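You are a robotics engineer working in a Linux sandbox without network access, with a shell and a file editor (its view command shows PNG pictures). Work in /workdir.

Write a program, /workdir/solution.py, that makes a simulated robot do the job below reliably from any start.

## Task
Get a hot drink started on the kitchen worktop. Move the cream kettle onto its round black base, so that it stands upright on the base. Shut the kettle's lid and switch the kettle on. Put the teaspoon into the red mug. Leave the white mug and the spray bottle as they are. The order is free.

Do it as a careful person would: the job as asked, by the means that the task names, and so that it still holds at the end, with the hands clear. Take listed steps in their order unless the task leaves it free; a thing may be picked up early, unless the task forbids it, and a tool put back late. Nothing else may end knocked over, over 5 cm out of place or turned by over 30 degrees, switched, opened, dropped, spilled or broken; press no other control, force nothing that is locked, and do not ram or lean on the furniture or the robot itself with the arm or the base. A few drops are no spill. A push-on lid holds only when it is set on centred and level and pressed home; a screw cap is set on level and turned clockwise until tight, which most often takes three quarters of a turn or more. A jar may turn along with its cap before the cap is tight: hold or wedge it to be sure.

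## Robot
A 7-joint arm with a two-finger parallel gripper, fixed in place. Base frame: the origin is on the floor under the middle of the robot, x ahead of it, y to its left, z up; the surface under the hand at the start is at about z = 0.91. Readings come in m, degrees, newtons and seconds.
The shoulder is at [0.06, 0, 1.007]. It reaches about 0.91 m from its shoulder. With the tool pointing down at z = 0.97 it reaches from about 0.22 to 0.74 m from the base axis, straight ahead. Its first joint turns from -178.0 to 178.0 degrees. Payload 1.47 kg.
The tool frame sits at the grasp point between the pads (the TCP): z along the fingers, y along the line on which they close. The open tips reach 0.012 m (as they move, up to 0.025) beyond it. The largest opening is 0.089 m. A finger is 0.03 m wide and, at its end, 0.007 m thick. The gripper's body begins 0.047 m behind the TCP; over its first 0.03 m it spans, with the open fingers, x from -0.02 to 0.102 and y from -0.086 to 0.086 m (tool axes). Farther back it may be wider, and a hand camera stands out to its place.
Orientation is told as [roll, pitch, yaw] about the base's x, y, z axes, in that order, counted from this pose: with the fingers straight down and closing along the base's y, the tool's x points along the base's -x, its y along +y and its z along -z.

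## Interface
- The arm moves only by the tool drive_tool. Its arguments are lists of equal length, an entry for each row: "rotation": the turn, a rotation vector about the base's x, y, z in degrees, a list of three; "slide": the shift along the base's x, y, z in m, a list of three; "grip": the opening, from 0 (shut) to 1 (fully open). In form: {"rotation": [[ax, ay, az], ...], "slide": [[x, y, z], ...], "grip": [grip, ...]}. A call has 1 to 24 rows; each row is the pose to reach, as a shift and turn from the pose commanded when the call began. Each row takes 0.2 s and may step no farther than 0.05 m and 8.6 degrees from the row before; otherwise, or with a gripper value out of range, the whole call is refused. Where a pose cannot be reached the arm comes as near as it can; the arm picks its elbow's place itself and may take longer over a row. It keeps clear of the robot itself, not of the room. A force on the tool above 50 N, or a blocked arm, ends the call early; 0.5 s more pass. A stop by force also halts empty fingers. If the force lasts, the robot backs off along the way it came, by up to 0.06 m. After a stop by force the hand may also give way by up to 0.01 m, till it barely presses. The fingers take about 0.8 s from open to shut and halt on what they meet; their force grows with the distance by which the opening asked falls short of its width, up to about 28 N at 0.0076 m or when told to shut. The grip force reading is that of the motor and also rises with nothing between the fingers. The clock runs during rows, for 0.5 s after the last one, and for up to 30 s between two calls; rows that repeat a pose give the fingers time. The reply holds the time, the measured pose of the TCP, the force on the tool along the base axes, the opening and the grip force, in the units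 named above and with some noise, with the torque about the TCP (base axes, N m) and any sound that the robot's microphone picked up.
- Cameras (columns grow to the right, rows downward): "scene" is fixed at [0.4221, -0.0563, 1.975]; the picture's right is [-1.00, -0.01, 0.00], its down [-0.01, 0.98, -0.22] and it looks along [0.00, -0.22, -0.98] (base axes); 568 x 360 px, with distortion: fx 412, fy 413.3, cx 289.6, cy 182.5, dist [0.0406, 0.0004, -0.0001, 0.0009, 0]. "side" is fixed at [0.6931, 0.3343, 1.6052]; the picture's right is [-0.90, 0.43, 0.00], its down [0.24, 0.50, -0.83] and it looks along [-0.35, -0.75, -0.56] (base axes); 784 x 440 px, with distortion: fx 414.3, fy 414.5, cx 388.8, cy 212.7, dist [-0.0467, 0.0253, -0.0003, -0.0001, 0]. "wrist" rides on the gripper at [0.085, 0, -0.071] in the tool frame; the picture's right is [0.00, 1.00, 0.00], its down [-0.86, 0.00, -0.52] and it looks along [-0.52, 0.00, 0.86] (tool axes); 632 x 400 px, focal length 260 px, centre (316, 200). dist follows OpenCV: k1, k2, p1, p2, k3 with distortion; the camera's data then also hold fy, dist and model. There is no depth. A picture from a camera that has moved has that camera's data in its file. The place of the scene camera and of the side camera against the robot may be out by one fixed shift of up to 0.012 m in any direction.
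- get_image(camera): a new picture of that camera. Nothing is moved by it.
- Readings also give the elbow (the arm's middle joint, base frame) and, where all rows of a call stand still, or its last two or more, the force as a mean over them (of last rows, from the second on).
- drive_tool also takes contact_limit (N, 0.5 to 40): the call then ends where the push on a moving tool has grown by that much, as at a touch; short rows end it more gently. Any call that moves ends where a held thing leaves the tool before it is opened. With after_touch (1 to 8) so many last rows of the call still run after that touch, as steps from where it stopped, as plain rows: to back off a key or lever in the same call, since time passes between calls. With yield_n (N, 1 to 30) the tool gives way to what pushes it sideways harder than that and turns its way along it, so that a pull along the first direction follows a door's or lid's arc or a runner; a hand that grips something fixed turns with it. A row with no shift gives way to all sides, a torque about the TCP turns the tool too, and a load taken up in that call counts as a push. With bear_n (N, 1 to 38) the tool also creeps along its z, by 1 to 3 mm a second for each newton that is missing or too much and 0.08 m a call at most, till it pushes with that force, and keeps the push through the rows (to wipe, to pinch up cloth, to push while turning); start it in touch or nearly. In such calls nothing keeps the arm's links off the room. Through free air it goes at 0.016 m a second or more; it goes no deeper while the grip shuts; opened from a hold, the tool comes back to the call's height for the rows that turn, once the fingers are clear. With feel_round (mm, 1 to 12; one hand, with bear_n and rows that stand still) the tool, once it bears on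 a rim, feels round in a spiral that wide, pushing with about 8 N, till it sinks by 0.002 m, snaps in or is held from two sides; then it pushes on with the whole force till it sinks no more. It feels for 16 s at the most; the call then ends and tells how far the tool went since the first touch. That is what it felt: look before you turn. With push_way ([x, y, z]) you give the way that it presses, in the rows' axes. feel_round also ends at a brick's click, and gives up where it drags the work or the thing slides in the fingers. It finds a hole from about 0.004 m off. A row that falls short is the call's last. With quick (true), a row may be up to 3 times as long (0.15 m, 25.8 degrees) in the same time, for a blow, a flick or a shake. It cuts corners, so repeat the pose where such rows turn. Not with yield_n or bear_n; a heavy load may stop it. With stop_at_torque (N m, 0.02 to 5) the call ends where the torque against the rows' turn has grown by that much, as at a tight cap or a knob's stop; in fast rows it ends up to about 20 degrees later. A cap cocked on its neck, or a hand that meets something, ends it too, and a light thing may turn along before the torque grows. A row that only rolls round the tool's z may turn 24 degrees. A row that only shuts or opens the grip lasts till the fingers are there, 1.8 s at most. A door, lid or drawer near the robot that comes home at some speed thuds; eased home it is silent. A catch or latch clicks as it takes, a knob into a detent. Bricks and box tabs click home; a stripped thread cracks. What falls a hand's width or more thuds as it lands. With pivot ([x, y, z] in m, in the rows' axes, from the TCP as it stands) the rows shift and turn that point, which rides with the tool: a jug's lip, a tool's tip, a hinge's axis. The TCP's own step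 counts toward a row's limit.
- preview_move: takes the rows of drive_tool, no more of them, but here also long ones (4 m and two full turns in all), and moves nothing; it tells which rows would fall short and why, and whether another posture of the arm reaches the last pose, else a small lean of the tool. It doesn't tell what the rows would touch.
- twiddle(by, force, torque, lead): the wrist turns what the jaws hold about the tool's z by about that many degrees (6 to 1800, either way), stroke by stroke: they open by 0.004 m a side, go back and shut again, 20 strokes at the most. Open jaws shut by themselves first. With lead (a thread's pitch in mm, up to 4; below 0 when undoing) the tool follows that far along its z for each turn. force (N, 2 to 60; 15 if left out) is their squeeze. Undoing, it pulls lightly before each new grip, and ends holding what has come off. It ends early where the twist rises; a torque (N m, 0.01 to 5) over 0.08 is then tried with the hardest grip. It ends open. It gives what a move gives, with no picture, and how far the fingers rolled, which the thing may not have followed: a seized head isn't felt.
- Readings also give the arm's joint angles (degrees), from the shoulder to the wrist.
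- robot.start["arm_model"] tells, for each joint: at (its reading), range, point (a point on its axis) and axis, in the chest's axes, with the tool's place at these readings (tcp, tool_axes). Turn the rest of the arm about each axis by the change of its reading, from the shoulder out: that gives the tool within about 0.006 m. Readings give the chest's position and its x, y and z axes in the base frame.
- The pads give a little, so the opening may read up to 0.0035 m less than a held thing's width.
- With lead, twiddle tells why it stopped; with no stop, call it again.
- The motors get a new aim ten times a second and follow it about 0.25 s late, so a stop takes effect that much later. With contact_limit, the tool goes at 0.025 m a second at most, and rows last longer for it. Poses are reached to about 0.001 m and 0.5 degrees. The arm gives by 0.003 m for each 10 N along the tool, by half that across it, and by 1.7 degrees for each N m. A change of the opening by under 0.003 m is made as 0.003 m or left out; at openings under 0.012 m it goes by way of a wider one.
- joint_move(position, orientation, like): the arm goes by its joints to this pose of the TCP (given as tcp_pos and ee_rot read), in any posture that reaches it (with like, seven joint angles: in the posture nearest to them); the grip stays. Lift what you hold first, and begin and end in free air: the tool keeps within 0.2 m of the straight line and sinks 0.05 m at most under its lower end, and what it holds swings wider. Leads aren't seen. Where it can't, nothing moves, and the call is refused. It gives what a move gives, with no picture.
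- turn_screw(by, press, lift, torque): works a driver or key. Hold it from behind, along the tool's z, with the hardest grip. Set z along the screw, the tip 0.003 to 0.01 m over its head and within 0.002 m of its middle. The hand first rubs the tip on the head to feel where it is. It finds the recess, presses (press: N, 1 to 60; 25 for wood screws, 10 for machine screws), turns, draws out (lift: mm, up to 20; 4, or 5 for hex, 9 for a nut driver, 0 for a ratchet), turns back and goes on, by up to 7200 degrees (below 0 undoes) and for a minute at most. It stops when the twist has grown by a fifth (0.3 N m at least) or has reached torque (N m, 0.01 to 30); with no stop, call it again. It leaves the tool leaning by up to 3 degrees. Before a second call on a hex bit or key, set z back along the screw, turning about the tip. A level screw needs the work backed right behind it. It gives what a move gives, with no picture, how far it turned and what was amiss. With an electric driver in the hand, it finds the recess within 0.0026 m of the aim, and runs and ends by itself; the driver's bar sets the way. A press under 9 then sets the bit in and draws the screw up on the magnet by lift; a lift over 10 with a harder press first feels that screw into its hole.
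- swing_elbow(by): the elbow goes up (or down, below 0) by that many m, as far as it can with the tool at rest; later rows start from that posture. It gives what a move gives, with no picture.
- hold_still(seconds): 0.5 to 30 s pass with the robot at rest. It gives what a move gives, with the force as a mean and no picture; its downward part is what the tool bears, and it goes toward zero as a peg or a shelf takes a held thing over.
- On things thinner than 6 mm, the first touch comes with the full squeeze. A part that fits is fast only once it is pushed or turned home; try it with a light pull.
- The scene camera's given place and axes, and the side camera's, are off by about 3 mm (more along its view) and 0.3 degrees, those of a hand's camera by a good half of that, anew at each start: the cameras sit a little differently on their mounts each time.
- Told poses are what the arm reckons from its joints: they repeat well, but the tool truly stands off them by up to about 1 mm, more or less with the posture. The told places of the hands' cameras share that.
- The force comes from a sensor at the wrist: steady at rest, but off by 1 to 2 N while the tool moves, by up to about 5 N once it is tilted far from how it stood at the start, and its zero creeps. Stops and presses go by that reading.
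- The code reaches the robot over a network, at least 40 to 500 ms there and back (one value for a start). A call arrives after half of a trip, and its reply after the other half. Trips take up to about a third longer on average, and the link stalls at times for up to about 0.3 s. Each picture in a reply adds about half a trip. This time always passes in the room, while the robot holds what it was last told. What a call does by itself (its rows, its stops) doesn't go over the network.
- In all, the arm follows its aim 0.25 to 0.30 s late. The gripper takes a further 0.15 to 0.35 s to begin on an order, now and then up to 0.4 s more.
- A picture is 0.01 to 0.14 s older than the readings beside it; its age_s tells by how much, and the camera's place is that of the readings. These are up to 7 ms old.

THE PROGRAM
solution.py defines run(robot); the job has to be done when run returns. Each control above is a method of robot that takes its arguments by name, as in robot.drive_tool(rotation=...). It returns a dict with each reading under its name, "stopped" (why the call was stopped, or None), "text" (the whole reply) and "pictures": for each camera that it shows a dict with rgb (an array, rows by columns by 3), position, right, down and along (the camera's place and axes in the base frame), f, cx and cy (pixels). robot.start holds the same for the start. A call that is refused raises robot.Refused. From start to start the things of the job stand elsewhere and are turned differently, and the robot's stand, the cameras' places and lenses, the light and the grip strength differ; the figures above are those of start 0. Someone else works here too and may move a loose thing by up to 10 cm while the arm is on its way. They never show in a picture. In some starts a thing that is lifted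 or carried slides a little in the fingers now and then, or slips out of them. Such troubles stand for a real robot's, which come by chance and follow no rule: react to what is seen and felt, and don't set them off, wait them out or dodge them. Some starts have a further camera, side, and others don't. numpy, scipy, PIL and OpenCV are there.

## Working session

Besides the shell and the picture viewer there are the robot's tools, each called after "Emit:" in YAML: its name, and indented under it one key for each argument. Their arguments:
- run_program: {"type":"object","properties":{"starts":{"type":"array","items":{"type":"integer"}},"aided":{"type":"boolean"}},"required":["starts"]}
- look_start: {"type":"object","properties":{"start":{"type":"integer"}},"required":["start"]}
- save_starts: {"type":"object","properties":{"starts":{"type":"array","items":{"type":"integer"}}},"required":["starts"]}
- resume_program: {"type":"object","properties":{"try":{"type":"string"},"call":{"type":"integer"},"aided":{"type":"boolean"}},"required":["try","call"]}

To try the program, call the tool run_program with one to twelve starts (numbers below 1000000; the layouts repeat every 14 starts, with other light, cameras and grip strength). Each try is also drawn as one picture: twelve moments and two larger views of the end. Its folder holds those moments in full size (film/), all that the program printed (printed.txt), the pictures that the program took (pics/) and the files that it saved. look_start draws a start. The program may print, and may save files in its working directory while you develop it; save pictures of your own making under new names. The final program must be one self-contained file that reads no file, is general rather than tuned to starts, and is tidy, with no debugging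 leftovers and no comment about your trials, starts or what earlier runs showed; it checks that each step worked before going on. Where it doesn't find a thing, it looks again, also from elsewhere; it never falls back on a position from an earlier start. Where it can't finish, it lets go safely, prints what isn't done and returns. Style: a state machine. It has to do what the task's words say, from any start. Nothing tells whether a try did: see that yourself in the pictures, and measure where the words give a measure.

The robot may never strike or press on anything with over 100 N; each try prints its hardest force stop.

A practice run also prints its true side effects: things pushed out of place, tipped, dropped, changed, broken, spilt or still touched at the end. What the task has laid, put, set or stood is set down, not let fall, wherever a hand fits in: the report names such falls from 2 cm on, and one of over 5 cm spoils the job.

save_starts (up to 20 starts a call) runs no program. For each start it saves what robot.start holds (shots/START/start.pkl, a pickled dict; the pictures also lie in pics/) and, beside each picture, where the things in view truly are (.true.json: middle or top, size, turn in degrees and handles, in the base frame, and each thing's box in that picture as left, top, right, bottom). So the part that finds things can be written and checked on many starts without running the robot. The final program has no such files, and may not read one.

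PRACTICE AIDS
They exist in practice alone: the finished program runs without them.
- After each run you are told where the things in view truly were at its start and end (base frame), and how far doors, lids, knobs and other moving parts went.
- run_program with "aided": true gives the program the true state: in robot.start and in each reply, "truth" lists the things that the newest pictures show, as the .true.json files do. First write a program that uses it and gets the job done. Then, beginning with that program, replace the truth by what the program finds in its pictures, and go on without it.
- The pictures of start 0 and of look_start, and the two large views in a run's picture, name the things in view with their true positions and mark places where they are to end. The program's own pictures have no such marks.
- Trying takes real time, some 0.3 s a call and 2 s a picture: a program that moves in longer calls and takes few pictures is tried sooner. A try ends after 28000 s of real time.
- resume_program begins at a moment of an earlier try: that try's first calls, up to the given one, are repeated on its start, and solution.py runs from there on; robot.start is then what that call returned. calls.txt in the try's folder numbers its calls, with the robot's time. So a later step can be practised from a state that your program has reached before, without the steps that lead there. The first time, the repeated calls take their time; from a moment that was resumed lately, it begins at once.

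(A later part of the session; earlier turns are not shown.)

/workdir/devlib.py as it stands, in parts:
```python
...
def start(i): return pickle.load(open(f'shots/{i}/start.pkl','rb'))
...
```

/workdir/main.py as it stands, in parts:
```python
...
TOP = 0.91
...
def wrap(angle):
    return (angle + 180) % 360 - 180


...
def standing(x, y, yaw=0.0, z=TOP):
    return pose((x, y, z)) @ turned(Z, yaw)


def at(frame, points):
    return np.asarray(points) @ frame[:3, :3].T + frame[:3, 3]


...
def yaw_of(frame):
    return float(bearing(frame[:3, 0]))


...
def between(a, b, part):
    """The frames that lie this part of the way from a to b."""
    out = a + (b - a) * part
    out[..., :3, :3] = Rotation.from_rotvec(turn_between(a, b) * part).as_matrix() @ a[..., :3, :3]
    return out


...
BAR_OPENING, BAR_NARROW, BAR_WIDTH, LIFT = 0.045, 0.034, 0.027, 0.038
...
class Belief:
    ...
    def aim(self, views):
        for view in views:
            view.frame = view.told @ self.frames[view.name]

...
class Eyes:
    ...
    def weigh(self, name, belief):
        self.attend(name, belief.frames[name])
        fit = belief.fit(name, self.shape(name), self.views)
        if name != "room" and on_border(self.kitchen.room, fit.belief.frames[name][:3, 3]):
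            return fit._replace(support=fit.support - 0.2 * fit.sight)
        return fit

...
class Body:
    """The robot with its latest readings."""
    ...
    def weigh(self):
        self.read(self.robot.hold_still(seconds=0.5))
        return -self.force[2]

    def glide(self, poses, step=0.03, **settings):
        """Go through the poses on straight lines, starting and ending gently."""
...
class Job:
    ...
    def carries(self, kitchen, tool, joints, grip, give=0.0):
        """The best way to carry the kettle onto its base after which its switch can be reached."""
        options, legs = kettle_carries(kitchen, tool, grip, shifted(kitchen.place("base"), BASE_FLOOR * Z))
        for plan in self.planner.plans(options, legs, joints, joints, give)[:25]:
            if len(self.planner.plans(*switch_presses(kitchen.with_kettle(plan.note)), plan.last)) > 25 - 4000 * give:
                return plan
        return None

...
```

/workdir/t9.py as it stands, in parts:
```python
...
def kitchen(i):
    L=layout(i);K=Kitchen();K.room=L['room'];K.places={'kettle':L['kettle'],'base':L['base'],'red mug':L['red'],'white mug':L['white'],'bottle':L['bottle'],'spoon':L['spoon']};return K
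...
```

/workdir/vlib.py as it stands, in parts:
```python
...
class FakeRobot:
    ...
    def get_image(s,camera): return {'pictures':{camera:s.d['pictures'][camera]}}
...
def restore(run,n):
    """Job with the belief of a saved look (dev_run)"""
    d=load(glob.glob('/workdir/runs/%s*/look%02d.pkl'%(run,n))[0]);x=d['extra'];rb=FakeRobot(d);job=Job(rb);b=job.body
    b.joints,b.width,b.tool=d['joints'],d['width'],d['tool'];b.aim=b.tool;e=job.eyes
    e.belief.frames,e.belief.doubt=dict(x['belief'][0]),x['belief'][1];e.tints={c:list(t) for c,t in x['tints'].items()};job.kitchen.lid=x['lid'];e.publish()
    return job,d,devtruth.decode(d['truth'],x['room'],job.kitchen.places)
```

Emit:
run_program:
  starts: [21,22,23,24,26,27]
  aided: true

```text
start 21: the program ran to its end; ended at 242 s after 122 calls; force stops 0; side effects: none; picture: runs/027_start21/film.png
truly, at the start (base frame, m): kettle middle [0.508, -0.411, 1.008], turned -135.0 degrees; kettle base top [0.205, -0.519, 0.927], turned -110.0 degrees; kettle lid middle [0.493, -0.427, 1.166], turned to 81.9 degrees (shut 0.0, open 82.0); kettle switch middle [0.423, -0.36, 0.932], turned to -0.0 degrees (shut 0.0, open 14.0); teaspoon middle [0.368, -0.117, 0.917], turned -165.0 degrees; mug middle [0.635, -0.252, 0.957], turned -146.0 degrees; tea bag middle [0.319, -0.205, 0.915]; mug middle [0.46, -0.219, 0.957], turned -95.0 degrees
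truly, at the end (base frame, m): kettle middle [0.178, -0.539, 1.024], turned -145.0 degrees; kettle base top [0.205, -0.519, 0.927], turned -110.0 degrees; kettle lid middle [0.201, -0.524, 1.125], turned to -0.0 degrees (shut 0.0, open 82.0); kettle switch middle [0.103, -0.475, 0.939], turned to 14.0 degrees (shut 0.0, open 14.0); teaspoon middle [0.671, -0.239, 0.98], turned -166.0 degrees; mug middle [0.635, -0.252, 0.957], turned -146.0 degrees; kettle base middle [0.205, -0.519, 0.921], turned -110.0 degrees; tea bag middle [0.319, -0.205, 0.915]; microwave door middle [-0.117, -0.765, 0.993], turned to 0.0 degrees (shut 0.0, open 100.0); top drawer middle [0.352, -0.392, 0.787], slid to 0.0 (shut 0.0, open 0.475)
truly, parts that move: kettle lid turns from 0 (shut) to 82 (open) degrees: 81.9 at the start, -0 to 81.9 on the way, -0 at the end; kettle switch turns from 0 (shut) to 14 (open) degrees: -0 at the start, -0 to 14 on the way, 14 at the end; spray bottle trigger turns from 0 (shut) to 20 (open) degrees: -0 at the start, -0 to -0 on the way, -0 at the end; second socket switch turns from -7 (shut) to 7 (open) degrees: 7 at the start, 7 to 7 on the way, 7 at the end; socket switch turns from -7 (shut) to 7 (open) degrees: -7 at the start, -7 to -7 on the way, -7 at the end; top drawer slides from 0 (shut) to 475 (open) mm: 0 at the start, 0 to 0 on the way, 0 at the end; second drawer slides from 0 (shut) to 475 (open) mm: 0 at the start, 0 to 0 on the way, 0 at the end; microwave door turns from 0 (shut) to 100 (open) degrees: 0 at the start, 0 to 0 on the way, 0 at the end
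layout 7 cams 2
end t241 calls 122 troubles 0 seat 1.9

start 22: the program ran to its end; ended at 194 s after 114 calls; force stops 0; side effects: none; picture: runs/027_start22/film.png
truly, at the start (base frame, m): kettle middle [0.508, -0.411, 1.008], turned -135.0 degrees; kettle base top [0.332, -0.59, 0.927], turned 42.0 degrees; kettle lid middle [0.493, -0.427, 1.166], turned to 81.9 degrees (shut 0.0, open 82.0); kettle switch middle [0.423, -0.36, 0.932], turned to -0.0 degrees (shut 0.0, open 14.0); teaspoon middle [0.494, 0.026, 0.917], turned -105.0 degrees; mug middle [0.669, -0.221, 0.957], turned 75.0 degrees; tea bag middle [0.319, -0.205, 0.915]
truly, at the end (base frame, m): kettle middle [0.307, -0.607, 1.024], turned -144.0 degrees; kettle base top [0.332, -0.59, 0.927], turned 42.0 degrees; kettle lid middle [0.33, -0.591, 1.125], turned to -0.0 degrees (shut 0.0, open 82.0); kettle switch middle [0.232, -0.544, 0.939], turned to 14.0 degrees (shut 0.0, open 14.0); teaspoon middle [0.685, -0.239, 0.98], turned -180.0 degrees; mug middle [0.669, -0.221, 0.957], turned 75.0 degrees; kettle base middle [0.332, -0.59, 0.921], turned 42.0 degrees; tea bag middle [0.319, -0.205, 0.915]; top drawer middle [0.352, -0.392, 0.787], slid to 0.0 (shut 0.0, open 0.475); mug middle [0.46, -0.219, 0.957], turned -95.0 degrees
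truly, parts that move: kettle lid turns from 0 (shut) to 82 (open) degrees: 81.9 at the start, -0 to 81.9 on the way, -0 at the end; kettle switch turns from 0 (shut) to 14 (open) degrees: -0 at the start, -0 to 14 on the way, 14 at the end; spray bottle trigger turns from 0 (shut) to 20 (open) degrees: -0 at the start, -0 to -0 on the way, -0 at the end; socket switch turns from -7 (shut) to 7 (open) degrees: -7 at the start, -7 to -7 on the way, -7 at the end; second socket switch turns from -7 (shut) to 7 (open) degrees: 7 at the start, 7 to 7 on the way, 7 at the end; top drawer slides from 0 (shut) to 475 (open) mm: 0 at the start, 0 to 0 on the way, 0 at the end; second drawer slides from 0 (shut) to 475 (open) mm: 0 at the start, 0 to 0 on the way, 0 at the end; microwave door turns from 0 (shut) to 100 (open) degrees: 0 at the start, 0 to 0 on the way, 0 at the end
layout 8 cams 2
end t193 calls 114 troubles 0 seat 2.5

start 23: the program ran to its end; ended at 596 s after 310 calls; force stops 0; side effects: none; picture: runs/027_start23/film.png
truly, at the start (base frame, m): kettle middle [0.543, -0.376, 1.008], turned -135.0 degrees; kettle base top [0.368, -0.572, 0.927], turned -171.0 degrees; kettle lid middle [0.528, -0.392, 1.166], turned to 81.9 degrees (shut 0.0, open 82.0); kettle switch middle [0.458, -0.325, 0.932], turned to -0.0 degrees (shut 0.0, open 14.0); teaspoon middle [0.616, -0.03, 0.917], turned -59.0 degrees; mug middle [0.677, -0.209, 0.957], turned -130.0 degrees; tea bag middle [0.354, -0.17, 0.915]
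truly, at the end (base frame, m): kettle middle [0.342, -0.591, 1.024], turned -145.0 degrees; kettle base top [0.368, -0.572, 0.927], turned -171.0 degrees; kettle lid middle [0.365, -0.575, 1.125], turned to -0.0 degrees (shut 0.0, open 82.0); kettle switch middle [0.268, -0.525, 0.939], turned to 14.0 degrees (shut 0.0, open 14.0); teaspoon middle [0.703, -0.187, 0.978], turned -164.0 degrees; mug middle [0.677, -0.209, 0.957], turned -130.0 degrees; kettle base middle [0.368, -0.572, 0.921], turned -171.0 degrees; microwave door middle [-0.082, -0.73, 0.993], turned to 0.0 degrees (shut 0.0, open 100.0); top drawer middle [0.387, -0.357, 0.787], slid to 0.0 (shut 0.0, open 0.475); tea bag middle [0.354, -0.17, 0.915]
truly, parts that move: kettle lid turns from 0 (shut) to 82 (open) degrees: 81.9 at the start, -0 to 81.9 on the way, -0 at the end; kettle switch turns from 0 (shut) to 14 (open) degrees: -0 at the start, -0 to 14 on the way, 14 at the end; spray bottle trigger turns from 0 (shut) to 20 (open) degrees: -0 at the start, -0 to -0 on the way, -0 at the end; socket switch turns from -7 (shut) to 7 (open) degrees: -7 at the start, -7 to -7 on the way, -7 at the end; second socket switch turns from -7 (shut) to 7 (open) degrees: 7 at the start, 7 to 7 on the way, 7 at the end; top drawer slides from 0 (shut) to 475 (open) mm: 0 at the start, 0 to 0 on the way, 0 at the end; second drawer slides from 0 (shut) to 475 (open) mm: 0 at the start, 0 to 0 on the way, 0 at the end; microwave door turns from 0 (shut) to 100 (open) degrees: 0 at the start, 0 to 0 on the way, 0 at the end
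layout 9 cams 2
#90 put spoon:   trouble: a move was stopped in row 9: the held thing left the tool
#90 recover:   the spoon slipped out
#124 take spoon:   trouble: the spoon is not in sight
#157 take spoon:   trouble: the spoon is not in sight
#189 take spoon:   trouble: the spoon is not in sight
#228 take spoon:   trouble: the spoon is not in sight
#261 take spoon:   trouble: the spoon is not in sight
#310 finish: not done: put the teaspoon into the red mug
end t596 calls 310 troubles 6 seat 2.3

start 24: the program ran to its end; ended at 254 s after 160 calls; force stops 0; side effects: none; picture: runs/027_start24/film.png
truly, at the start (base frame, m): kettle middle [0.417, -0.616, 1.008], turned 144.0 degrees; kettle base top [0.134, -0.46, 0.927], turned 46.0 degrees; kettle lid middle [0.4, -0.604, 1.166], turned to 81.9 degrees (shut 0.0, open 82.0); kettle switch middle [0.455, -0.524, 0.932], turned to -0.0 degrees (shut 0.0, open 14.0); teaspoon middle [0.359, -0.142, 0.917], turned 41.0 degrees; mug middle [0.538, -0.057, 0.957], turned -50.0 degrees; tea bag middle [0.284, -0.241, 0.915]; mug middle [0.424, -0.254, 0.957], turned -95.0 degrees; kettle base middle [0.134, -0.46, 0.921], turned 46.0 degrees
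truly, at the end (base frame, m): kettle middle [0.127, -0.429, 1.024], turned 106.0 degrees; kettle lid middle [0.134, -0.456, 1.125], turned to -0.0 degrees (shut 0.0, open 82.0); kettle switch middle [0.212, -0.379, 0.939], turned to 14.0 degrees (shut 0.0, open 14.0); teaspoon middle [0.537, -0.061, 0.98], turned 119.0 degrees; mug middle [0.538, -0.057, 0.957], turned -50.0 degrees; mug middle [0.424, -0.254, 0.957], turned -95.0 degrees; tea bag middle [0.284, -0.241, 0.915]; kettle base middle [0.134, -0.46, 0.921], turned 46.0 degrees; top drawer middle [0.317, -0.428, 0.787], slid to 0.0 (shut 0.0, open 0.475); spray bottle middle [0.679, -0.396, 1.045], turned -135.0 degrees; spray bottle trigger middle [0.705, -0.37, 1.135], turned to -0.0 degrees (shut 0.0, open 20.0); socket switch middle [0.596, -0.646, 1.167], turned to -7.0 degrees (shut -7.0, open 7.0); second socket switch middle [0.575, -0.667, 1.167], turned to 7.0 degrees (shut -7.0, open 7.0); second drawer middle [0.317, -0.428, 0.641], slid to 0.0 (shut 0.0, open 0.475)
truly, parts that move: kettle lid turns from 0 (shut) to 82 (open) degrees: 81.9 at the start, -0 to 81.9 on the way, -0 at the end; kettle switch turns from 0 (shut) to 14 (open) degrees: -0 at the start, -0 to 14 on the way, 14 at the end; spray bottle trigger turns from 0 (shut) to 20 (open) degrees: -0 at the start, -0 to -0 on the way, -0 at the end; socket switch turns from -7 (shut) to 7 (open) degrees: -7 at the start, -7 to -7 on the way, -7 at the end; second socket switch turns from -7 (shut) to 7 (open) degrees: 7 at the start, 7 to 7 on the way, 7 at the end; top drawer slides from 0 (shut) to 475 (open) mm: 0 at the start, 0 to 0 on the way, 0 at the end; second drawer slides from 0 (shut) to 475 (open) mm: 0 at the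 start, 0 to 0 on the way, 0 at the end
layout 10 cams 3
#96 take spoon:   trouble: the fingers missed the spoon
end t254 calls 160 troubles 1 seat 1.3

start 26: the program ran to its end; ended at 715 s after 354 calls; force stops 0; side effects: kettle base was pushed out of place; picture: runs/027_start26/film.png
truly, at the start (base frame, m): kettle middle [0.671, -0.484, 1.008], turned -119.0 degrees; kettle base top [0.427, -0.631, 0.927], turned -16.0 degrees; kettle lid middle [0.661, -0.503, 1.166], turned to 81.3 degrees (shut 0.0, open 82.0); kettle switch middle [0.575, -0.459, 0.932], turned to 0.0 degrees (shut 0.0, open 14.0); teaspoon middle [0.552, 0.055, 0.917], turned -176.0 degrees; mug middle [0.706, -0.102, 0.957], turned 9.0 degrees; tea bag middle [0.39, -0.135, 0.915]
truly, at the end (base frame, m): kettle middle [0.344, -0.72, 1.023], turned 127.0 degrees; kettle lid middle [0.345, -0.758, 1.121], turned to -0.0 degrees (shut 0.0, open 82.0); kettle switch middle [0.417, -0.633, 0.971], turned to -0.0 degrees (shut 0.0, open 14.0); teaspoon middle [0.708, -0.111, 0.98], turned 166.0 degrees; mug middle [0.706, -0.102, 0.957], turned 9.0 degrees; mug middle [0.53, -0.148, 0.957], turned -95.0 degrees; tea bag middle [0.39, -0.135, 0.915]; socket switch middle [0.703, -0.54, 1.167], turned to -6.9 degrees (shut -7.0, open 7.0); second socket switch middle [0.682, -0.561, 1.167], turned to 7.0 degrees (shut -7.0, open 7.0); spray bottle trigger middle [0.811, -0.264, 1.135], turned to -0.0 degrees (shut 0.0, open 20.0)
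truly, parts that move: kettle lid turns from 0 (shut) to 82 (open) degrees: 81.3 at the start, -0 to 81.3 on the way, -0 at the end; kettle switch turns from 0 (shut) to 14 (open) degrees: 0 at the start, 0 to 0 on the way, -0 at the end; spray bottle trigger turns from 0 (shut) to 20 (open) degrees: -0 at the start, -0 to -0 on the way, -0 at the end; second socket switch turns from -7 (shut) to 7 (open) degrees: 7 at the start, 7 to 7 on the way, 7 at the end; socket switch turns from -7 (shut) to 7 (open) degrees: -6.9 at the start, -6.9 to -6.9 on the way, -6.9 at the end; top drawer slides from 0 (shut) to 475 (open) mm: 0 at the start, 0 to 0 on the way, 0 at the end; microwave door turns from 0 (shut) to 100 (open) degrees: 0 at the start, 0 to 0 on the way, 0 at the end; tap spout turns from 0 (shut) to 60 (open) degrees: 0 at the start, 0 to 0 on the way, 0 at the end
layout 12 cams 3
#70 carry kettle:   trouble: no way to carry the kettle to its base
#71 carry kettle:   the kettle does not hang in the hand
#147 lift kettle:   trouble: the kettle is not in sight
#176 lift kettle:   trouble: a move was stopped in row 7: the force on the tool changed by as much as was asked
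#201 lift kettle:   trouble: a move was stopped in row 7: the force on the tool changed by as much as was asked
#242 set kettle down:   trouble: the kettle met no base
#249 set kettle down:   trouble: the kettle met no base
#256 set kettle down:   trouble: the kettle met no base
#301 set kettle down:   trouble: the base is not in sight
#306 carry kettle:   trouble: the base is not in sight
#310 carry kettle:   trouble: the base is not in sight
#354 finish: not done: stand the kettle on its base
#354 finish: not done: switch the kettle on
end t713 calls 354 troubles 10

start 27: the program ran to its end; ended at 466 s after 227 calls; force stops 0; side effects: none; picture: runs/027_start27/film.png
truly, at the start (base frame, m): kettle middle [0.601, -0.412, 1.008], turned 147.0 degrees; kettle base top [0.37, -0.641, 0.927], turned 180.0 degrees; kettle lid middle [0.583, -0.4, 1.166], turned to 81.9 degrees (shut 0.0, open 82.0); kettle switch middle [0.634, -0.318, 0.932], turned to -0.0 degrees (shut 0.0, open 14.0); teaspoon middle [0.544, 0.06, 0.917], turned -47.0 degrees; mug middle [0.639, -0.088, 0.957], turned -81.0 degrees; tea bag middle [0.354, -0.17, 0.915]; mug middle [0.495, -0.184, 0.957], turned -95.0 degrees
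truly, at the end (base frame, m): kettle middle [0.344, -0.63, 1.024], turned 156.0 degrees; kettle base top [0.37, -0.641, 0.927], turned 180.0 degrees; kettle lid middle [0.37, -0.643, 1.125], turned to -0.0 degrees (shut 0.0, open 82.0); kettle switch middle [0.363, -0.534, 0.939], turned to 14.0 degrees (shut 0.0, open 14.0); teaspoon middle [0.642, -0.052, 0.98], turned -106.0 degrees; mug middle [0.639, -0.088, 0.957], turned -81.0 degrees; kettle base middle [0.37, -0.641, 0.921], turned 180.0 degrees; top drawer middle [0.388, -0.357, 0.787], slid to 0.0 (shut 0.0, open 0.475); mug middle [0.495, -0.184, 0.957], turned -95.0 degrees; tea bag middle [0.354, -0.17, 0.915]; spray bottle middle [0.75, -0.325, 1.045], turned -135.0 degrees; spray bottle trigger middle [0.776, -0.299, 1.135], turned to -0.0 degrees (shut 0.0, open 20.0)
truly, parts that move: kettle lid turns from 0 (shut) to 82 (open) degrees: 81.9 at the start, -0 to 81.9 on the way, -0 at the end; kettle switch turns from 0 (shut) to 14 (open) degrees: -0 at the start, -0 to 14 on the way, 14 at the end; spray bottle trigger turns from 0 (shut) to 20 (open) degrees: -0 at the start, -0 to -0 on the way, -0 at the end; socket switch turns from -7 (shut) to 7 (open) degrees: -7 at the start, -7 to -7 on the way, -7 at the end; second socket switch turns from -7 (shut) to 7 (open) degrees: 7 at the start, 7 to 7 on the way, 7 at the end; top drawer slides from 0 (shut) to 475 (open) mm: 0 at the start, 0 to 0 on the way, 0 at the end; tap spout turns from 0 (shut) to 60 (open) degrees: 0 at the start, 0 to 0 on the way, 0 at the end; second drawer slides from 0 (shut) to 475 (open) mm: 0 at the start, 0 to 0 on the way, 0 at the end
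layout 13 cams 2
#59 set kettle down:   trouble: the kettle met no base
#65 set kettle down:   trouble: the kettle met no base
#71 set kettle down:   trouble: the kettle met no base
#147 set kettle down:   trouble: the kettle met no base
#153 set kettle down:   trouble: the kettle met no base
#159 set kettle down:   trouble: the kettle met no base
end t465 calls 227 troubles 6 seat 3.5
```

```bash
cd /workdir && sed -n 1,200p runs/027_start27/log.txt | cut -c1-210 | sed -n 45,100p
```

```text
#59 recover
#59 carry kettle
   #60 drive7 t130 p[0.269, -0.574, 1.09] F[0, 0, -14] w0.0275   K[0.367, -0.642]/0.945/2 l-0 s0
   #61 hold_ t131 p[0.269, -0.574, 1.09] F[0, 0, -14] w0.0275  
   LOOK10  ba:3/ re:4/1 ke:3/-1~ bo:? wh:? sp:1/-0 lid+1 room 2
#63 set kettle down
   #64 drive2 t134 p[0.271, -0.573, 1.083] F[1, 0, -14] w0.0275   K[0.37, -0.641]/0.936/2 l-0 s0
   #65 drive24 t140 p[0.271, -0.573, 1.063] F[-1, -1, -5] w0.0268   K[0.372, -0.642]/0.926/0 l-0 s0
#65   trouble: the kettle met no base
#65 recover
#65 carry kettle
   #66 drive7 t142 p[0.271, -0.573, 1.09] F[0, 0, -14] w0.0272   K[0.37, -0.642]/0.944/2 l-0 s0
   #67 hold_ t143 p[0.271, -0.573, 1.09] F[0, 0, -14] w0.0272  
   LOOK11  ba:3/ re:4/1 ke:2/-0~ bo:? wh:? sp:1/-0 lid+1 room 2
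#69 set kettle down
   #70 drive2 t147 p[0.272, -0.573, 1.084] F[1, 0, -14] w0.0272   K[0.37, -0.642]/0.936/3 l-0 s0
   #71 drive24 t152 p[0.272, -0.573, 1.063] F[0, 0, -8] w0.0259   K[0.373, -0.641]/0.926/0 l-0 s0
#71   trouble: the kettle met no base
#71 recover
#71 put back
   #72 drive7 t155 p[0.272, -0.573, 1.091] F[0, 0, -14] w0.0268   K[0.37, -0.642]/0.944/3 l-0 s0
   #73 drive17 t159 p[0.401, -0.466, 1.092] F[0, 0, -14] w0.0275   K[0.499, -0.534]/0.943/3 l-0 s0
   #74 drive17 t164 p[0.528, -0.359, 1.091] F[0, 0, -14] w0.0281   K[0.625, -0.427]/0.94/4 l-0 s0
#74 let go
   #75 drive24 t170 p[0.529, -0.359, 1.046] F[1, -1, -10] w0.0259   K[0.629, -0.428]/0.91/0 l-0 s0
   #76 drive24 t172 p[0.528, -0.358, 1.046] F[0, 0, -7] w0.0256 stopped in row 4: the force on the tool changed by as much as was asked; the commanded pose now lies on the row's line, as far along as the tool g
   #77 drive3 t175 p[0.527, -0.358, 1.043] F[0, 1, 0] w0.0448   K[0.63, -0.429]/0.91/0 l-0 s0
   #78 drive7 t177 p[0.558, -0.318, 1.093] F[0, 0, -1] w0.0452   K[0.63, -0.429]/0.91/0 l-0 s0
#78 recover
#78 survey
   #79 drive3 t179 p[0.557, -0.318, 1.094] F[0, 0, -1] w0.0884   K[0.63, -0.429]/0.91/0 l-0 s0
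   LOOK12  ba:3/ re:4/1 ke:1/-0 bo:? wh:2/-2 sp:1/-0~ lid+1 room 2
   LOOK13  ba:3/ re:4/1 ke:2/-0 bo:? wh:? sp:1/-0 lid+1 room 2
#88 decide
#88 take spoon
   #89 drive3 t194 p[0.43, 0.046, 1.38] F[0, 0, 0] w0.0301   K[0.63, -0.429]/0.91/0 l-0 s0
   LOOK14  ba:3/ re:4/1 ke:2/-0 bo:? wh:2/-2 sp:2/-0 lid+1 room 1
   #96 drive5 t206 p[0.53, 0.075, 0.956] F[0, 0, 0] w0.0301   K[0.63, -0.429]/0.91/0 l-0 s0
   #97 drive5 t208 p[0.53, 0.076, 0.942] F[0, 0, 0] w0.0301   K[0.63, -0.429]/0.91/0 l-0 s0
   #98 drive15 t211 p[0.53, 0.075, 0.938] F[0, 0, 0] w0.0301 stopped in row 10: the force on the tool changed by as much as was asked; the commanded pose now lies on the row's line, as far along as the tool got
   #99 drive3 t213 p[0.53, 0.075, 0.938] F[0, 0, 1] w0.0160   K[0.63, -0.429]/0.91/0 l-0 s0
   #100 drive3 t215 p[0.53, 0.075, 0.938] F[0, 0, 0] w0.0076   K[0.63, -0.429]/0.91/0 l-0 s0
   #101 drive8 t217 p[0.53, 0.075, 0.988] F[0, 0, 0] w0.0076   K[0.63, -0.429]/0.91/0 l-0 s0
#101 put spoon
   LOOK15  ba:3/ re:4/1 ke:2/-0 bo:1/-6~ wh:2/-2~ sp:-- lid+1 room 1
   #109 drive18 t233 p[0.636, -0.071, 1.015] F[0, 0, 0] w0.0076   K[0.63, -0.429]/0.91/0 l-0 s0 S[0.92, 1.055]/68
   LOOK16  ba:3/ re:3/0 ke:1/0 bo:1/-6 wh:2/-2~ sp:-- lid+1 room 1
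   #112 drive3 t236 p[0.636, -0.07, 1.015] F[0, 0, 0] w0.0164   K[0.63, -0.429]/0.91/0 l-0 s0 S[0.913, 1.046]/65
   #113 drive4 t238 p[0.626, -0.11, 1.045] F[0, 0, 0] w0.0164   K[0.63, -0.429]/0.91/0 l-0 s0 S[0.913, 1.046]/65
#113 inspect mug
   #114 drive3 t241 p[0.626, -0.109, 1.045] F[0, 0, 0] w0.0887   K[0.63, -0.429]/0.91/0 l-0 s0 S[0.913, 1.046]/65
   LOOK17  ba:3/ re:4/0 ke:1/-0 bo:1/-6 wh:2/-2 sp:-- lid+1 room 1
#120 decide
#120 lift kettle
   #121 drive3 t252 p[0.608, -0.068, 1.154] F[0, 0, 0] w0.0452   K[0.63, -0.429]/0.91/0 l-0 s0 S[0.913, 1.046]/65
   LOOK18  ba:3/ re:4/0~ ke:1/0 bo:1/-6 wh:2/-2 sp:-- lid+1 room 1
```

View /workdir/runs/027_start26/film.png

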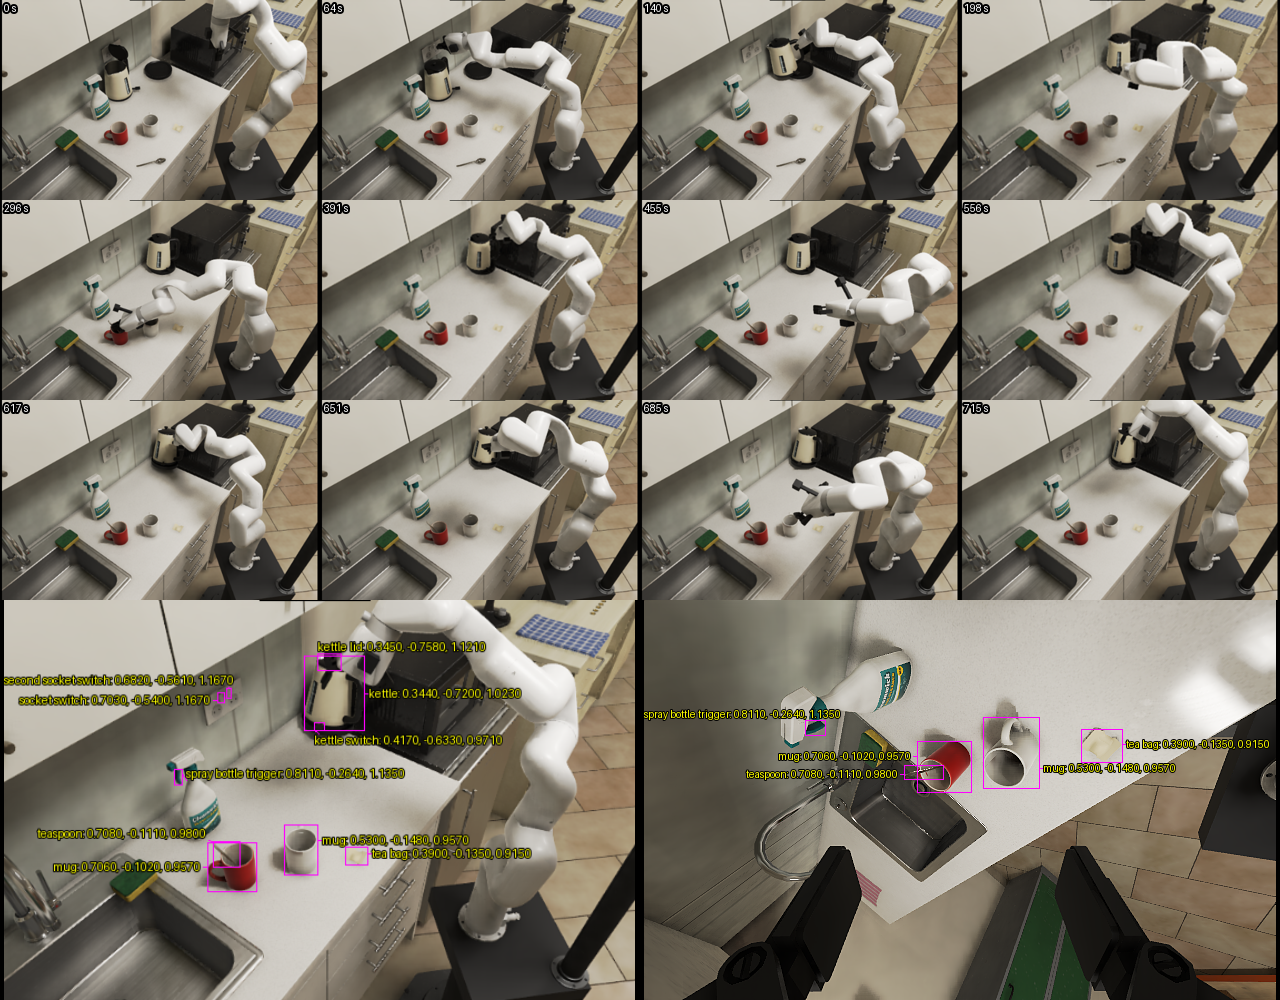

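```bash
cd /workdir && grep -n "lift kettle" runs/027_start26/log.txt | head -3; sed -n 22,62p runs/027_start26/log.txt | cut -c1-230
```

```text
25:#41 lift kettle
82:#147 lift kettle
90:#164 lift kettle
   #40 drive9 t95 p[0.678, -0.441, 1.168] F[2, 1, -2] w0.0000   K[0.686, -0.456]/0.91/0 l-0 s0
   #41 drive4 t96 p[0.645, -0.422, 1.2] F[2, 0, -2] w0.0000   K[0.686, -0.456]/0.91/0 l-0 s0
#41 decide
#41 lift kettle
   #42 drive3 t99 p[0.645, -0.423, 1.2] F[2, 0, -2] w0.0448   K[0.686, -0.456]/0.91/0 l-0 s0
   LOOK06  ba:2/ re:2/1 ke:2/0 bo:2/-4 wh:3/-2 sp:2/0 lid+1 room 7
   #51 drive7 t116 p[0.623, -0.571, 1.042] F[2, 0, -1] w0.0448   K[0.686, -0.457]/0.91/0 l-0 s0
   #52 hold_ t118 p[0.623, -0.572, 1.042] F[1, 0, -2] w0.0448  
   #53 drive3 t120 p[0.625, -0.57, 1.042] F[2, 2, -1] w0.0339   K[0.686, -0.458]/0.91/0 l-0 s0
   #54 drive2 t121 p[0.626, -0.568, 1.048] F[2, 1, -5] w0.0339   K[0.685, -0.458]/0.91/0 l-0 s0
   #55 drive3 t123 p[0.625, -0.569, 1.048] F[0, -1, -2] w0.0253   K[0.683, -0.462]/0.909/1 l-0 s0
   #56 drive8 t127 p[0.625, -0.568, 1.088] F[1, 0, -15] w0.0253   K[0.682, -0.459]/0.947/3 l-0 s0
#56 carry kettle
   #57 hold_ t128 p[0.625, -0.568, 1.088] F[1, 0, -15] w0.0253  
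   LOOK07  ba:2/ re:2/1 ke:2/-3~ bo:2/-4 wh:? sp:2/0 lid+1 room 7
   #61 drive22 t138 p[0.419, -0.653, 1.09] F[2, 1, -12] w0.0232   K[0.525, -0.622]/0.917/12 l-0 s-0
   #62 hold_ t139 p[0.42, -0.653, 1.09] F[2, 1, -12] w0.0232  
   LOOK08  ba:3/ re:2/1 ke:51/32~ bo:? wh:? sp:2/0 lid+1 room 7
   #66 drive12 t147 p[0.301, -0.689, 1.092] F[2, 3, -9] w0.0232   K[0.414, -0.677]/0.926/12 l-0 s-0
   #67 hold_ t148 p[0.301, -0.689, 1.092] F[0, 3, -8] w0.0232  
   LOOK09  ba:3/ re:2/1 ke:40/28~ bo:? wh:? sp:2/0 lid+1 room 7
#70   trouble: no way to carry the kettle to its base
#70 recover
#70 carry kettle
   #71 hold_ t153 p[0.301, -0.689, 1.092] F[0, 3, -7] w0.0232  
#71   the kettle does not hang in the hand
#71 let go
   #72 drive24 t157 p[0.3, -0.689, 1.068] F[0, 1, -6] w0.0224 stopped in row 17: the force on the tool changed by as much as was asked; the commanded pose now lies on the row's line, as far along as the tool got  K[0.418, -0.678]/
   #73 drive3 t160 p[0.303, -0.69, 1.064] F[1, 1, -1] w0.0451   K[0.415, -0.673]/0.921/3 l-0 s0
   #74 drive7 t162 p[0.28, -0.645, 1.115] F[2, 1, -1] w0.0451   K[0.415, -0.673]/0.921/3 l-0 s0
#74 recover
#74 survey
   #75 drive3 t165 p[0.281, -0.645, 1.115] F[1, 1, -1] w0.0888   K[0.415, -0.673]/0.921/3 l-0 s0
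   LOOK10  ba:-- re:2/1 ke:-- bo:? wh:? sp:2/0 lid+1 room 7
   LOOK11  ba:-- re:2/1 ke:-- bo:? wh:2/-2 sp:2/0 lid+1 room 7
   #92 joint t200 p[0.444, -0.125, 1.337] F[0, 3, 0] w0.0888   dq10.9
   LOOK12  ba:-- re:2/1 ke:-- bo:? wh:2/-2 sp:2/0 lid+1 room 7
   LOOK13  ba:-- re:1/1 ke:-- bo:? wh:2/-1 sp:2/0 lid+1 room 7
   LOOK14  ba:-- re:1/1 ke:-- bo:? wh:? sp:2/0 lid+1 room 7
   LOOK15  ba:-- re:1/0 ke:-- bo:? wh:? sp:2/0 lid+1 room 6
#112 decide
```

```bash
cd /workdir && sed -n 26,44p runs/027_start27/log.txt | cut -c1-230; grep -n "set kettle down" -A3 runs/02[567]*/log.txt | grep drive | grep -v "drive[1-9] " | cut -c1-150 | sed 's/runs.//; s/.log.txt//'
```

```text
   #41 hold_ t90 p[0.518, -0.359, 1.043] F[1, 0, 2] w0.0452  
   #42 drive3 t92 p[0.519, -0.359, 1.042] F[2, -1, 2] w0.0356   K[0.627, -0.429]/0.91/0 l-0 s0
   #43 drive2 t94 p[0.521, -0.361, 1.048] F[1, 1, -2] w0.0344   K[0.626, -0.429]/0.91/0 l-0 s0
   #44 drive3 t96 p[0.52, -0.362, 1.048] F[-2, 0, -1] w0.0256   K[0.623, -0.426]/0.91/0 l-0 s0
   #45 drive8 t99 p[0.521, -0.362, 1.087] F[0, 0, -15] w0.0272   K[0.621, -0.43]/0.946/1 l-0 s0
#45 carry kettle
   #46 hold_ t100 p[0.521, -0.362, 1.087] F[0, 0, -15] w0.0272  
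   LOOK07  ba:3/ re:4/1 ke:1/-0~ bo:2/-8 wh:3/-3 sp:1/0 lid+1 room 2
   #49 drive22 t108 p[0.353, -0.503, 1.088] F[0, 0, -15] w0.0275   K[0.453, -0.571]/0.945/2 l-0 s0
   #50 drive1 t109 p[0.354, -0.504, 1.092] F[0, 0, -14] w0.0275   K[0.454, -0.571]/0.949/2 l-0 s0
   #51 hold_ t111 p[0.354, -0.504, 1.092] F[0, 0, -15] w0.0275  
   LOOK08  ba:3/ re:4/1 ke:4/-2~ bo:1/-7 wh:2/-2 sp:1/0 lid+1 room 2
   #54 drive11 t116 p[0.269, -0.573, 1.092] F[0, 0, -14] w0.0281   K[0.368, -0.64]/0.947/2 l-0 s0
   #55 hold_ t118 p[0.269, -0.573, 1.092] F[0, 0, -14] w0.0281  
   LOOK09  ba:3/ re:4/1 ke:3/-0~ bo:? wh:? sp:1/0 lid+1 room 2
#57 set kettle down
   #58 drive2 t122 p[0.27, -0.573, 1.085] F[0, 0, -14] w0.0281   K[0.369, -0.64]/0.938/2 l-0 s0
   #59 drive24 t127 p[0.269, -0.574, 1.064] F[-1, -1, -5] w0.0268   K[0.372, -0.641]/0.926/0 l-0 s0
#59   trouble: the kettle met no base
025_start15-150-   #202 drive24 t338 p[0.203, -0.593, 1.06] F[0, 1, -9] w0.0234 stopped in row 24: the force on the tool changed by as mu
025_start25-41-   #65 drive24 t130 p[-0.051, -0.532, 1.067] F[0, 0, -9] w0.0267 stopped in row 24: the force on the tool changed by as mu
026_start16-42-   #64 drive24 t115 p[0.61, -0.147, 1.065] F[2, 1, -7] w0.0283 stopped in row 24: the force on the tool changed by as much
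026_start17-43-   #65 drive24 t114 p[0.084, -0.58, 1.062] F[-1, 0, -7] w0.0252 stopped in row 24: the force on the tool changed by as muc
026_start18-43-   #65 drive24 t114 p[0.498, -0.125, 1.063] F[0, 1, -9] w0.0268 stopped in row 22: the force on the tool changed by as muc
026_start19-45-   #71 drive24 t123 p[0.245, -0.751, 1.064] F[0, 0, -7] w0.0266 stopped in row 24: the force on the tool changed by as muc
026_start20-43-   #59 drive24 t112 p[0.26, -0.11, 1.062] F[0, 0, -8] w0.0251 stopped in row 22: the force on the tool changed by as much 
027_start21-44-   #62 drive24 t131 p[0.1, -0.591, 1.062] F[-2, 0, -7] w0.0252 stopped in row 24: the force on the tool changed by as much
027_start22-42-   #58 drive24 t104 p[0.229, -0.66, 1.061] F[-2, 0, -6] w0.0256 stopped in row 24: the force on the tool changed by as muc
027_start23-43-   #59 drive24 t106 p[0.266, -0.642, 1.062] F[-1, -1, -8] w0.0256 stopped in row 24: the force on the tool changed by as m
027_start24-47-   #72 drive24 t130 p[0.101, -0.34, 1.063] F[0, -1, -9] w0.0252 stopped in row 24: the force on the tool changed by as muc
027_start26-134-   #242 drive24 t509 p[0.272, -0.646, 1.065] F[-1, 4, -5] w0.0259   K[0.391, -0.675]/0.922/3 l-0 s0 S[0.913, 1.047]/66
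027_start26-143-   #249 drive24 t523 p[0.271, -0.645, 1.065] F[-1, 4, -5] w0.0259   K[0.39, -0.675]/0.922/3 l-0 s0 S[0.913, 1.047]/66
027_start26-152-   #256 drive24 t537 p[0.27, -0.645, 1.065] F[-1, 3, -5] w0.0259   K[0.389, -0.675]/0.922/3 l-0 s0 S[0.913, 1.047]/66
027_start26-185-   #298 drive24 t617 p[0.273, -0.648, 1.083] F[1, 2, -9] w0.0227 stopped in row 13: the force on the tool changed by as m
027_start27-43-   #59 drive24 t127 p[0.269, -0.574, 1.064] F[-1, -1, -5] w0.0268   K[0.372, -0.641]/0.926/0 l-0 s0
027_start27-52-   #65 drive24 t140 p[0.271, -0.573, 1.063] F[-1, -1, -5] w0.0268   K[0.372, -0.642]/0.926/0 l-0 s0
027_start27-61-   #71 drive24 t152 p[0.272, -0.573, 1.063] F[0, 0, -8] w0.0259   K[0.373, -0.641]/0.926/0 l-0 s0
027_start27-120-   #147 drive24 t303 p[0.274, -0.571, 1.062] F[-2, 0, -7] w0.0265   K[0.374, -0.641]/0.926/0 l-0 s0 S[0.913, 1.046]/65
027_start27-129-   #153 drive24 t315 p[0.275, -0.571, 1.062] F[-1, -1, -9] w0.0256   K[0.374, -0.643]/0.926/0 l-0 s0 S[0.913, 1.046]/65
027_start27-138-   #159 drive24 t327 p[0.277, -0.57, 1.062] F[-1, 0, -10] w0.0252   K[0.374, -0.643]/0.926/0 l-0 s0 S[0.913, 1.046]/65
027_start27-177-   #202 drive24 t422 p[0.26, -0.59, 1.064] F[0, -1, -8] w0.0272 stopped in row 24: the force on the tool changed by as mu
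```

```bash
cd /workdir && cat devtruth.py vlib.py exp_state.py; sed -n 55,64p runs/027_start26/calls.txt | cut -c1-200; ls runs/027_start26/pics | sed -n 22,36p
```

```text
# dev only: truth handling, logging
import pickle, numpy as np, cv2, time
import main as M
from main import *
KF={i:(-45,0.28,-0.35) for i in range(14)}
KF.update({0:(-45,.28,-.40),1:(-45,.28,-.30),2:(0,.28,-.35),4:(0,.28,-.35),6:(0,.28,-.40),5:(-45,.33,-.40),9:(-45,.28,-.30),10:(-45,.28,-.40),11:(-90,.28,-.05),12:(-45,.28,-.25),13:(-45,.28,-.30)})
import json,glob
TRUE0={i:[t for f in glob.glob(f'/workdir/shots/{i}/pics/*.true.json') for t in (lambda j:j if isinstance(j,list) else j.get('things',j.get('truth')))(json.load(open(f)))] for i in range(14)}
def true_room(start):
    best=None
    for i in range(14):
        s=pickle.load(open(f'/workdir/shots/{i}/start.pkl','rb'));g=lambda T:np.array([t['centre'] for t in T if t['name']=='teaspoon'][0]);d=np.linalg.norm(g(TRUE0[i])-g(start['truth']))
        if best is None or d<best[0]: best=(d,i)
    a,u0,v0=KF[best[1]];return turned(Z,a)@pose((u0,v0,TOP)),best
def decode(T,room,old=None):
    """truth list -> dict of frames"""
    out={};white=(old or {}).get('white mug',room@standing(0.2,0.52,-50,0)@pose((-0.019,0,0)))
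    for t in T:
        n=t['name']
        if n=='kettle':
            c=np.array(t['centre'])-0.0316*heading(t['yaw']);out['kettle']=standing(c[0],c[1],t['yaw'],t['foot_top_z'][0]);out['ktilt']=t['tilt']
        elif n=='kettle base': out['base']=standing(*t.get('centre',t.get('top'))[:2])
        elif n=='kettle lid': out['lid']=t['now']
        elif n=='kettle switch': out['switch']=t['now']
        elif n=='teaspoon': out['spoon']=standing(*t['centre'][:2],t['yaw']);out['spoonz']=(t['foot_top_z'],t['tilt'])
        elif n=='mug':
            f=standing(*(np.array(t['centre'])-0.019*heading(t['yaw']))[:2],t['yaw'])
            out['white mug' if abs(wrap(t['yaw']-yaw_of(white)))<3 and apart(f,white)<0.12 else 'red mug']=f
        elif n=='spray bottle': out['bottle']=standing(*t['centre'][:2],t['yaw'])@pose((.004,0,0))
    return out
class Tap:
    """wraps the robot: logs calls"""
    def __init__(s,r,verbose=True): s.f=open("log.txt","w",1);s.r=r;s.start=r.start;s.Refused=r.Refused;s.n=0;s.last=r.start;s.truth=r.start.get('truth');s.v=verbose
    def log(s,*a): print(*a,file=s.f)
    def __getattr__(s,name):
        f=getattr(s.r,name)
        def call(**k):
            s.n+=1
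            try: o=f(**k)
            except s.r.Refused as e: print('   #%d %s REFUSED %s'%(s.n,name,e),k.get('like'),s.last['joint angles']);raise
            if 'truth' in o: s.truth=o['truth']
            if name!='get_image':
                if name=='joint_move': print(s.n,*np.round(s.last['joint angles'],1),*np.round(k['like'],1),*o['joint angles'],file=open('jm.txt','a'))
                s.last=o
                if s.v and not (name=='joint_move' and not o['stopped'] and np.abs(np.subtract(o['joint angles'],k['like'])).max()<8):
                    ex=''
                    if s.truth:
                        for t in s.truth:
                            if t['name']=='kettle': ex+=' K%s/%s/%s'%(np.round(np.array(t['centre'])[:2]-0.0316*heading(t['yaw'])[:2],3).tolist(),t['foot_top_z'][0],t['tilt'])
                            if t['name'] in('kettle lid','kettle switch'): ex+=' %s%.0f'%(t['name'][7],t['now'])
                            if t['name']=='teaspoon' and t['tilt']: ex+=' S%s/%s'%(t['foot_top_z'],t['tilt'])
                    s.log('   #%d %s%s t%.0f p%s F%s w%.4f %s %s%s'%(s.n,name[:5],len(k.get('grip',[])) or '',o['time_s'],np.round(o['tcp_pos'],3).tolist(),np.round(o['ft_force']).astype(int).tolist(),o['gripper_width'],o['stopped'] or '',' '.join(l for l in o['text'].split('\n') if 'heard' in l),ex if name=='drive_tool' else (' dq%.1f'%np.abs(np.subtract(o['joint angles'],k['like'])).max() if 'like' in k else '')))
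            return o
        return call
count=[0]
def dump(label,pics,body,truth,extra=None):
    P={}
    for n,p in pics.items():
        p=dict(p);p['rgb']=cv2.imencode('.png',p['rgb'][...,::-1])[1];P[n]=p
    pickle.dump(dict(label=label,pictures=P,joints=body.joints,width=body.width,tool=body.tool,truth=truth,extra=extra),open('look%02d.pkl'%count[0],'wb'));count[0]+=1
class TruthEyes:
    def __init__(s,body,kitchen): s.body,s.k=body,kitchen;s.r=body.robot
    def take(s,T):
        d=decode(T,s.k.room,s.k.places);s.k.lid=d.pop('lid',s.k.lid);s.k.switch=d.pop('switch',s.k.switch);d.pop('ktilt',0);d.pop('spoonz',0)
        if s.k.spoon_in_mug: d.pop('spoon',0)
        for n,f in d.items():
            if n in s.k.places and apart(f,s.k.places[n])>0.01: print('   MOVED',n,round(apart(f,s.k.places[n]),3))
        s.k.places.update(d)
    def find_room(s):
        s.k.room,b=true_room(s.r.start);print('layout',b)
        s.k.places={'bottle':s.k.room@standing(.48,.6,-90,0),'white mug':s.k.room@standing(0.2,0.52,-50,0)@pose((-0.019,0,0))};s.take(s.r.start['truth'])
        dump('start',s.r.start['pictures'],s.body,s.r.start['truth'],dict(room=s.k.room,start={k:v for k,v in s.r.start.items() if k!='pictures'}))
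    def look_past_kettle(s,grip):
        s.look('base',('kettle',s.body.tool@np.linalg.inv(grip)));return grip
    def look(s,focus,held=None):
        pics={};T=[]
        for c in s.r.start['pictures']:
            o=s.r.get_image(camera=c);pics.update(o['pictures']);T+=[t for t in o['truth'] if t not in T]
        s.take(T);dump(focus,pics,s.body,T,dict(held=held))
import pickle,numpy as np,glob,cv2,time
RUNS={int(r.split('start')[1]):r for r in sorted(glob.glob('/workdir/runs/02[0-2]_*'))}
def load(f):
    d=pickle.load(open(f,'rb'))
    for p in d['pictures'].values(): p['rgb']=cv2.imdecode(p['rgb'],1)[...,::-1].copy()
    d['file']=f;return d
def looks(run,label='any'):
    r=RUNS[run] if isinstance(run,int) else run
    for f in sorted(glob.glob(r+'/look*.pkl')):
        if label=='any' or pickle.load(open(f,'rb'))['label']==label: yield load(f)
def sheet(ims,cols,w,out='/workdir/v/a.png',h=None):
    h=h or int(w*400/632);ims=[cv2.resize(np.ascontiguousarray(i),(w,h),interpolation=cv2.INTER_AREA) for i in ims];ims=[i if i.ndim==3 else np.dstack([i]*3) for i in ims];ims+=[0*ims[0]]*(-len(ims)%cols)
    cv2.imwrite(out,np.vstack([np.hstack(ims[k:k+cols]) for k in range(0,len(ims),cols)])[...,::-1])
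import main as M, devtruth
from main import *
def room_of(run):
    a,u0,v0=devtruth.KF[run%14];return turned(Z,a)@pose((u0,v0,TOP))
def truth_of(d,run):
    return devtruth.decode(d['truth'],room_of(run))
def shape_of(n,T): return placed(T[n],kettle_shape(T.get('lid',0),T.get('switch',0)) if n=='kettle' else SHAPES[n])
COL=[(255,0,255),(0,255,0),(255,128,0),(0,128,255),(255,0,0),(255,255,0),(0,255,255)]
def bare(d,n,tints=None):
    v=View(n,d['pictures'][n],[] if tints is None else tints);v.surround([],[]);return v
def draw(v,shapes,gain=1.5,scale=2,crop=False,most=200,gamma=.8,dot=1):
    im=cv2.resize(np.uint8(255*np.clip(v.image/255*gain,0,1)**gamma),None,fx=scale,fy=scale,interpolation=cv2.INTER_CUBIC);P=[]
    for s in shapes:
        o=v.outline(s,most)
        if o is None: continue
        px=(v.project(o.points)[0]+.5)*scale-.5;P.append(px)
        for p,c in zip(px,o.colours): cv2.circle(im,tuple(np.round(p).astype(int).tolist()),dot,COL[c],-1)
    if crop and P:
        P=np.vstack(P);c=(P.min(0)+P.max(0))/2;h=int(np.ptp(P,axis=0).max()*1.25)
        im=cv2.getRectSubPix(im,(h,h),tuple(c.tolist()))
    return im

class FakeRobot:
    def __init__(s,d0,cams=None):
        s.start=dict(d0['extra']['start']);s.start['pictures']={k:v for k,v in d0['pictures'].items() if not cams or k in cams};s.d=d0
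    def get_image(s,camera): return {'pictures':{camera:s.d['pictures'][camera]}}
def rig(run,cams=None):
    ds=list(looks(run));rb=FakeRobot(ds[0],cams);b=Body(rb);k=Kitchen();e=Eyes(b,k)
    def go(d): rb.d=d;b.joints,b.width,b.tool=d['joints'],d['width'],d['tool']
    return ds,e,go
def at_truth(e,d,r,sig=(.0005,.0003,.1,.4)):
    T=truth_of(d,r);e.kitchen.lid=T.get('lid',0);e.kitchen.switch=T.get('switch',0)
    if 'spoon' in T and T['spoonz'][0][1]>.93: del T['spoon']
    T.setdefault('bottle',room_of(r)@standing(.48,.596,-90,0));T.setdefault('white mug',room_of(r)@standing(.2,.52,-50,0)@pose((-.019,0,0)));T['room']=room_of(r)
    for n in TRAITS:
        if n in T: e.belief=e.belief.with_frame(n,T[n],spread(*sig))
        else: e.belief.frames.pop(n,None)
    if d['label']=='base' or T.get('ktilt',0)>0: T.pop('kettle',0)
    return T

def restore(run,n):
    """Job with the belief of a saved look (dev_run)"""
    d=load(glob.glob('/workdir/runs/%s*/look%02d.pkl'%(run,n))[0]);x=d['extra'];rb=FakeRobot(d);job=Job(rb);b=job.body
    b.joints,b.width,b.tool=d['joints'],d['width'],d['tool'];b.aim=b.tool;e=job.eyes
    e.belief.frames,e.belief.doubt=dict(x['belief'][0]),x['belief'][1];e.tints={c:list(t) for c,t in x['tints'].items()};job.kitchen.lid=x['lid'];e.publish()
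    return job,d,devtruth.decode(d['truth'],x['room'],job.kitchen.places)
def run(robot):
    s=robot.start
    print(s['text'][:900])
    o=robot.get_image(camera='scene');robot.get_image(camera='wrist');robot.get_image(camera='side')
    for t in o['truth']:
        if t['name'] in('kettle','kettle base'): print({k:t[k] for k in t if k in('name','centre','top','yaw','tilt','foot_top_z')})
55 123.3 s drive_tool
56 127.0 s drive_tool
57 128.4 s hold_still
58 128.9 s get_image
59 129.5 s get_image
60 130.2 s get_image
61 137.7 s drive_tool
62 139.1 s hold_still
63 139.5 s get_image
64 140.2 s get_image
013_wrist.png
014_side.json
014_side.png
026_scene.json
026_scene.png
027_wrist.json
027_wrist.png
028_side.json
028_side.png
034_scene.json
034_scene.png
035_wrist.json
035_wrist.png
036_side.json
036_side.png
```

```bash
cd /workdir && cat > exp_slide.py <<'EOF'
import sys; sys.path.insert(0,'/workdir')
import numpy as np, vlib, devtruth, main as M
from main import *
def run(robot,step=0.016,n=8):
    old,d,T=vlib.restore('027_start26',7)
    tap=devtruth.Tap(robot,verbose=False)
    tap.start=dict(robot.start);tap.start.setdefault('arm_model',d['extra']['start']['arm_model'])
    b=Body(tap);b.opening=0.0
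    grip=np.linalg.inv(old.kitchen.places['kettle'])@b.tool
    k=old.kitchen.places['kettle'];k=standing(*at(k,.07*Z)[:2],yaw_of(k),TOP+LIFT);grip=np.linalg.inv(k)@b.tool
    plan=old.carries(old.kitchen,b.tool,b.joints,grip,0.004)
    print('turn',wrap(yaw_of(plan.note)-yaw_of(k)))
    def show(tag):
        o=tap.last;T=robot.get_image(camera='side')['truth'];t=[t for t in T if t['name']=='kettle'][0]
        kk=b.aim@np.linalg.inv(grip)
        F,Tq=np.array(o['ft_force']),np.array(o['ft_torque']);com=np.array([Tq[1],-Tq[0],0])/-F[2]
        print(tag,'t%.0f'%o['time_s'],'F',F.round(1),'Tq(kettle)',(Tq@kk[:3,:3]).round(2),'w%.4f'%b.width,'gf',o['grasp_force'],'c',(at(np.linalg.inv(kk),t['centre'])*1000).round(),'dyaw %.0f'%wrap(t['yaw']-yaw_of(kk)),'tilt',t['tilt'],t['foot_top_z'])
    b.weigh();show('0')
    for a,c in zip(plan.poses[:2],plan.poses[1:3]):
        for j in range(1,6):
            b.glide([between(a,c,j/5)],0.016);show(j)
EOF
cat > solution.py <<'EOF'
import sys; sys.path.insert(0,'/workdir')
import exp_slide
def run(robot): exp_slide.run(robot)
EOF
```

```text
(no output)
```

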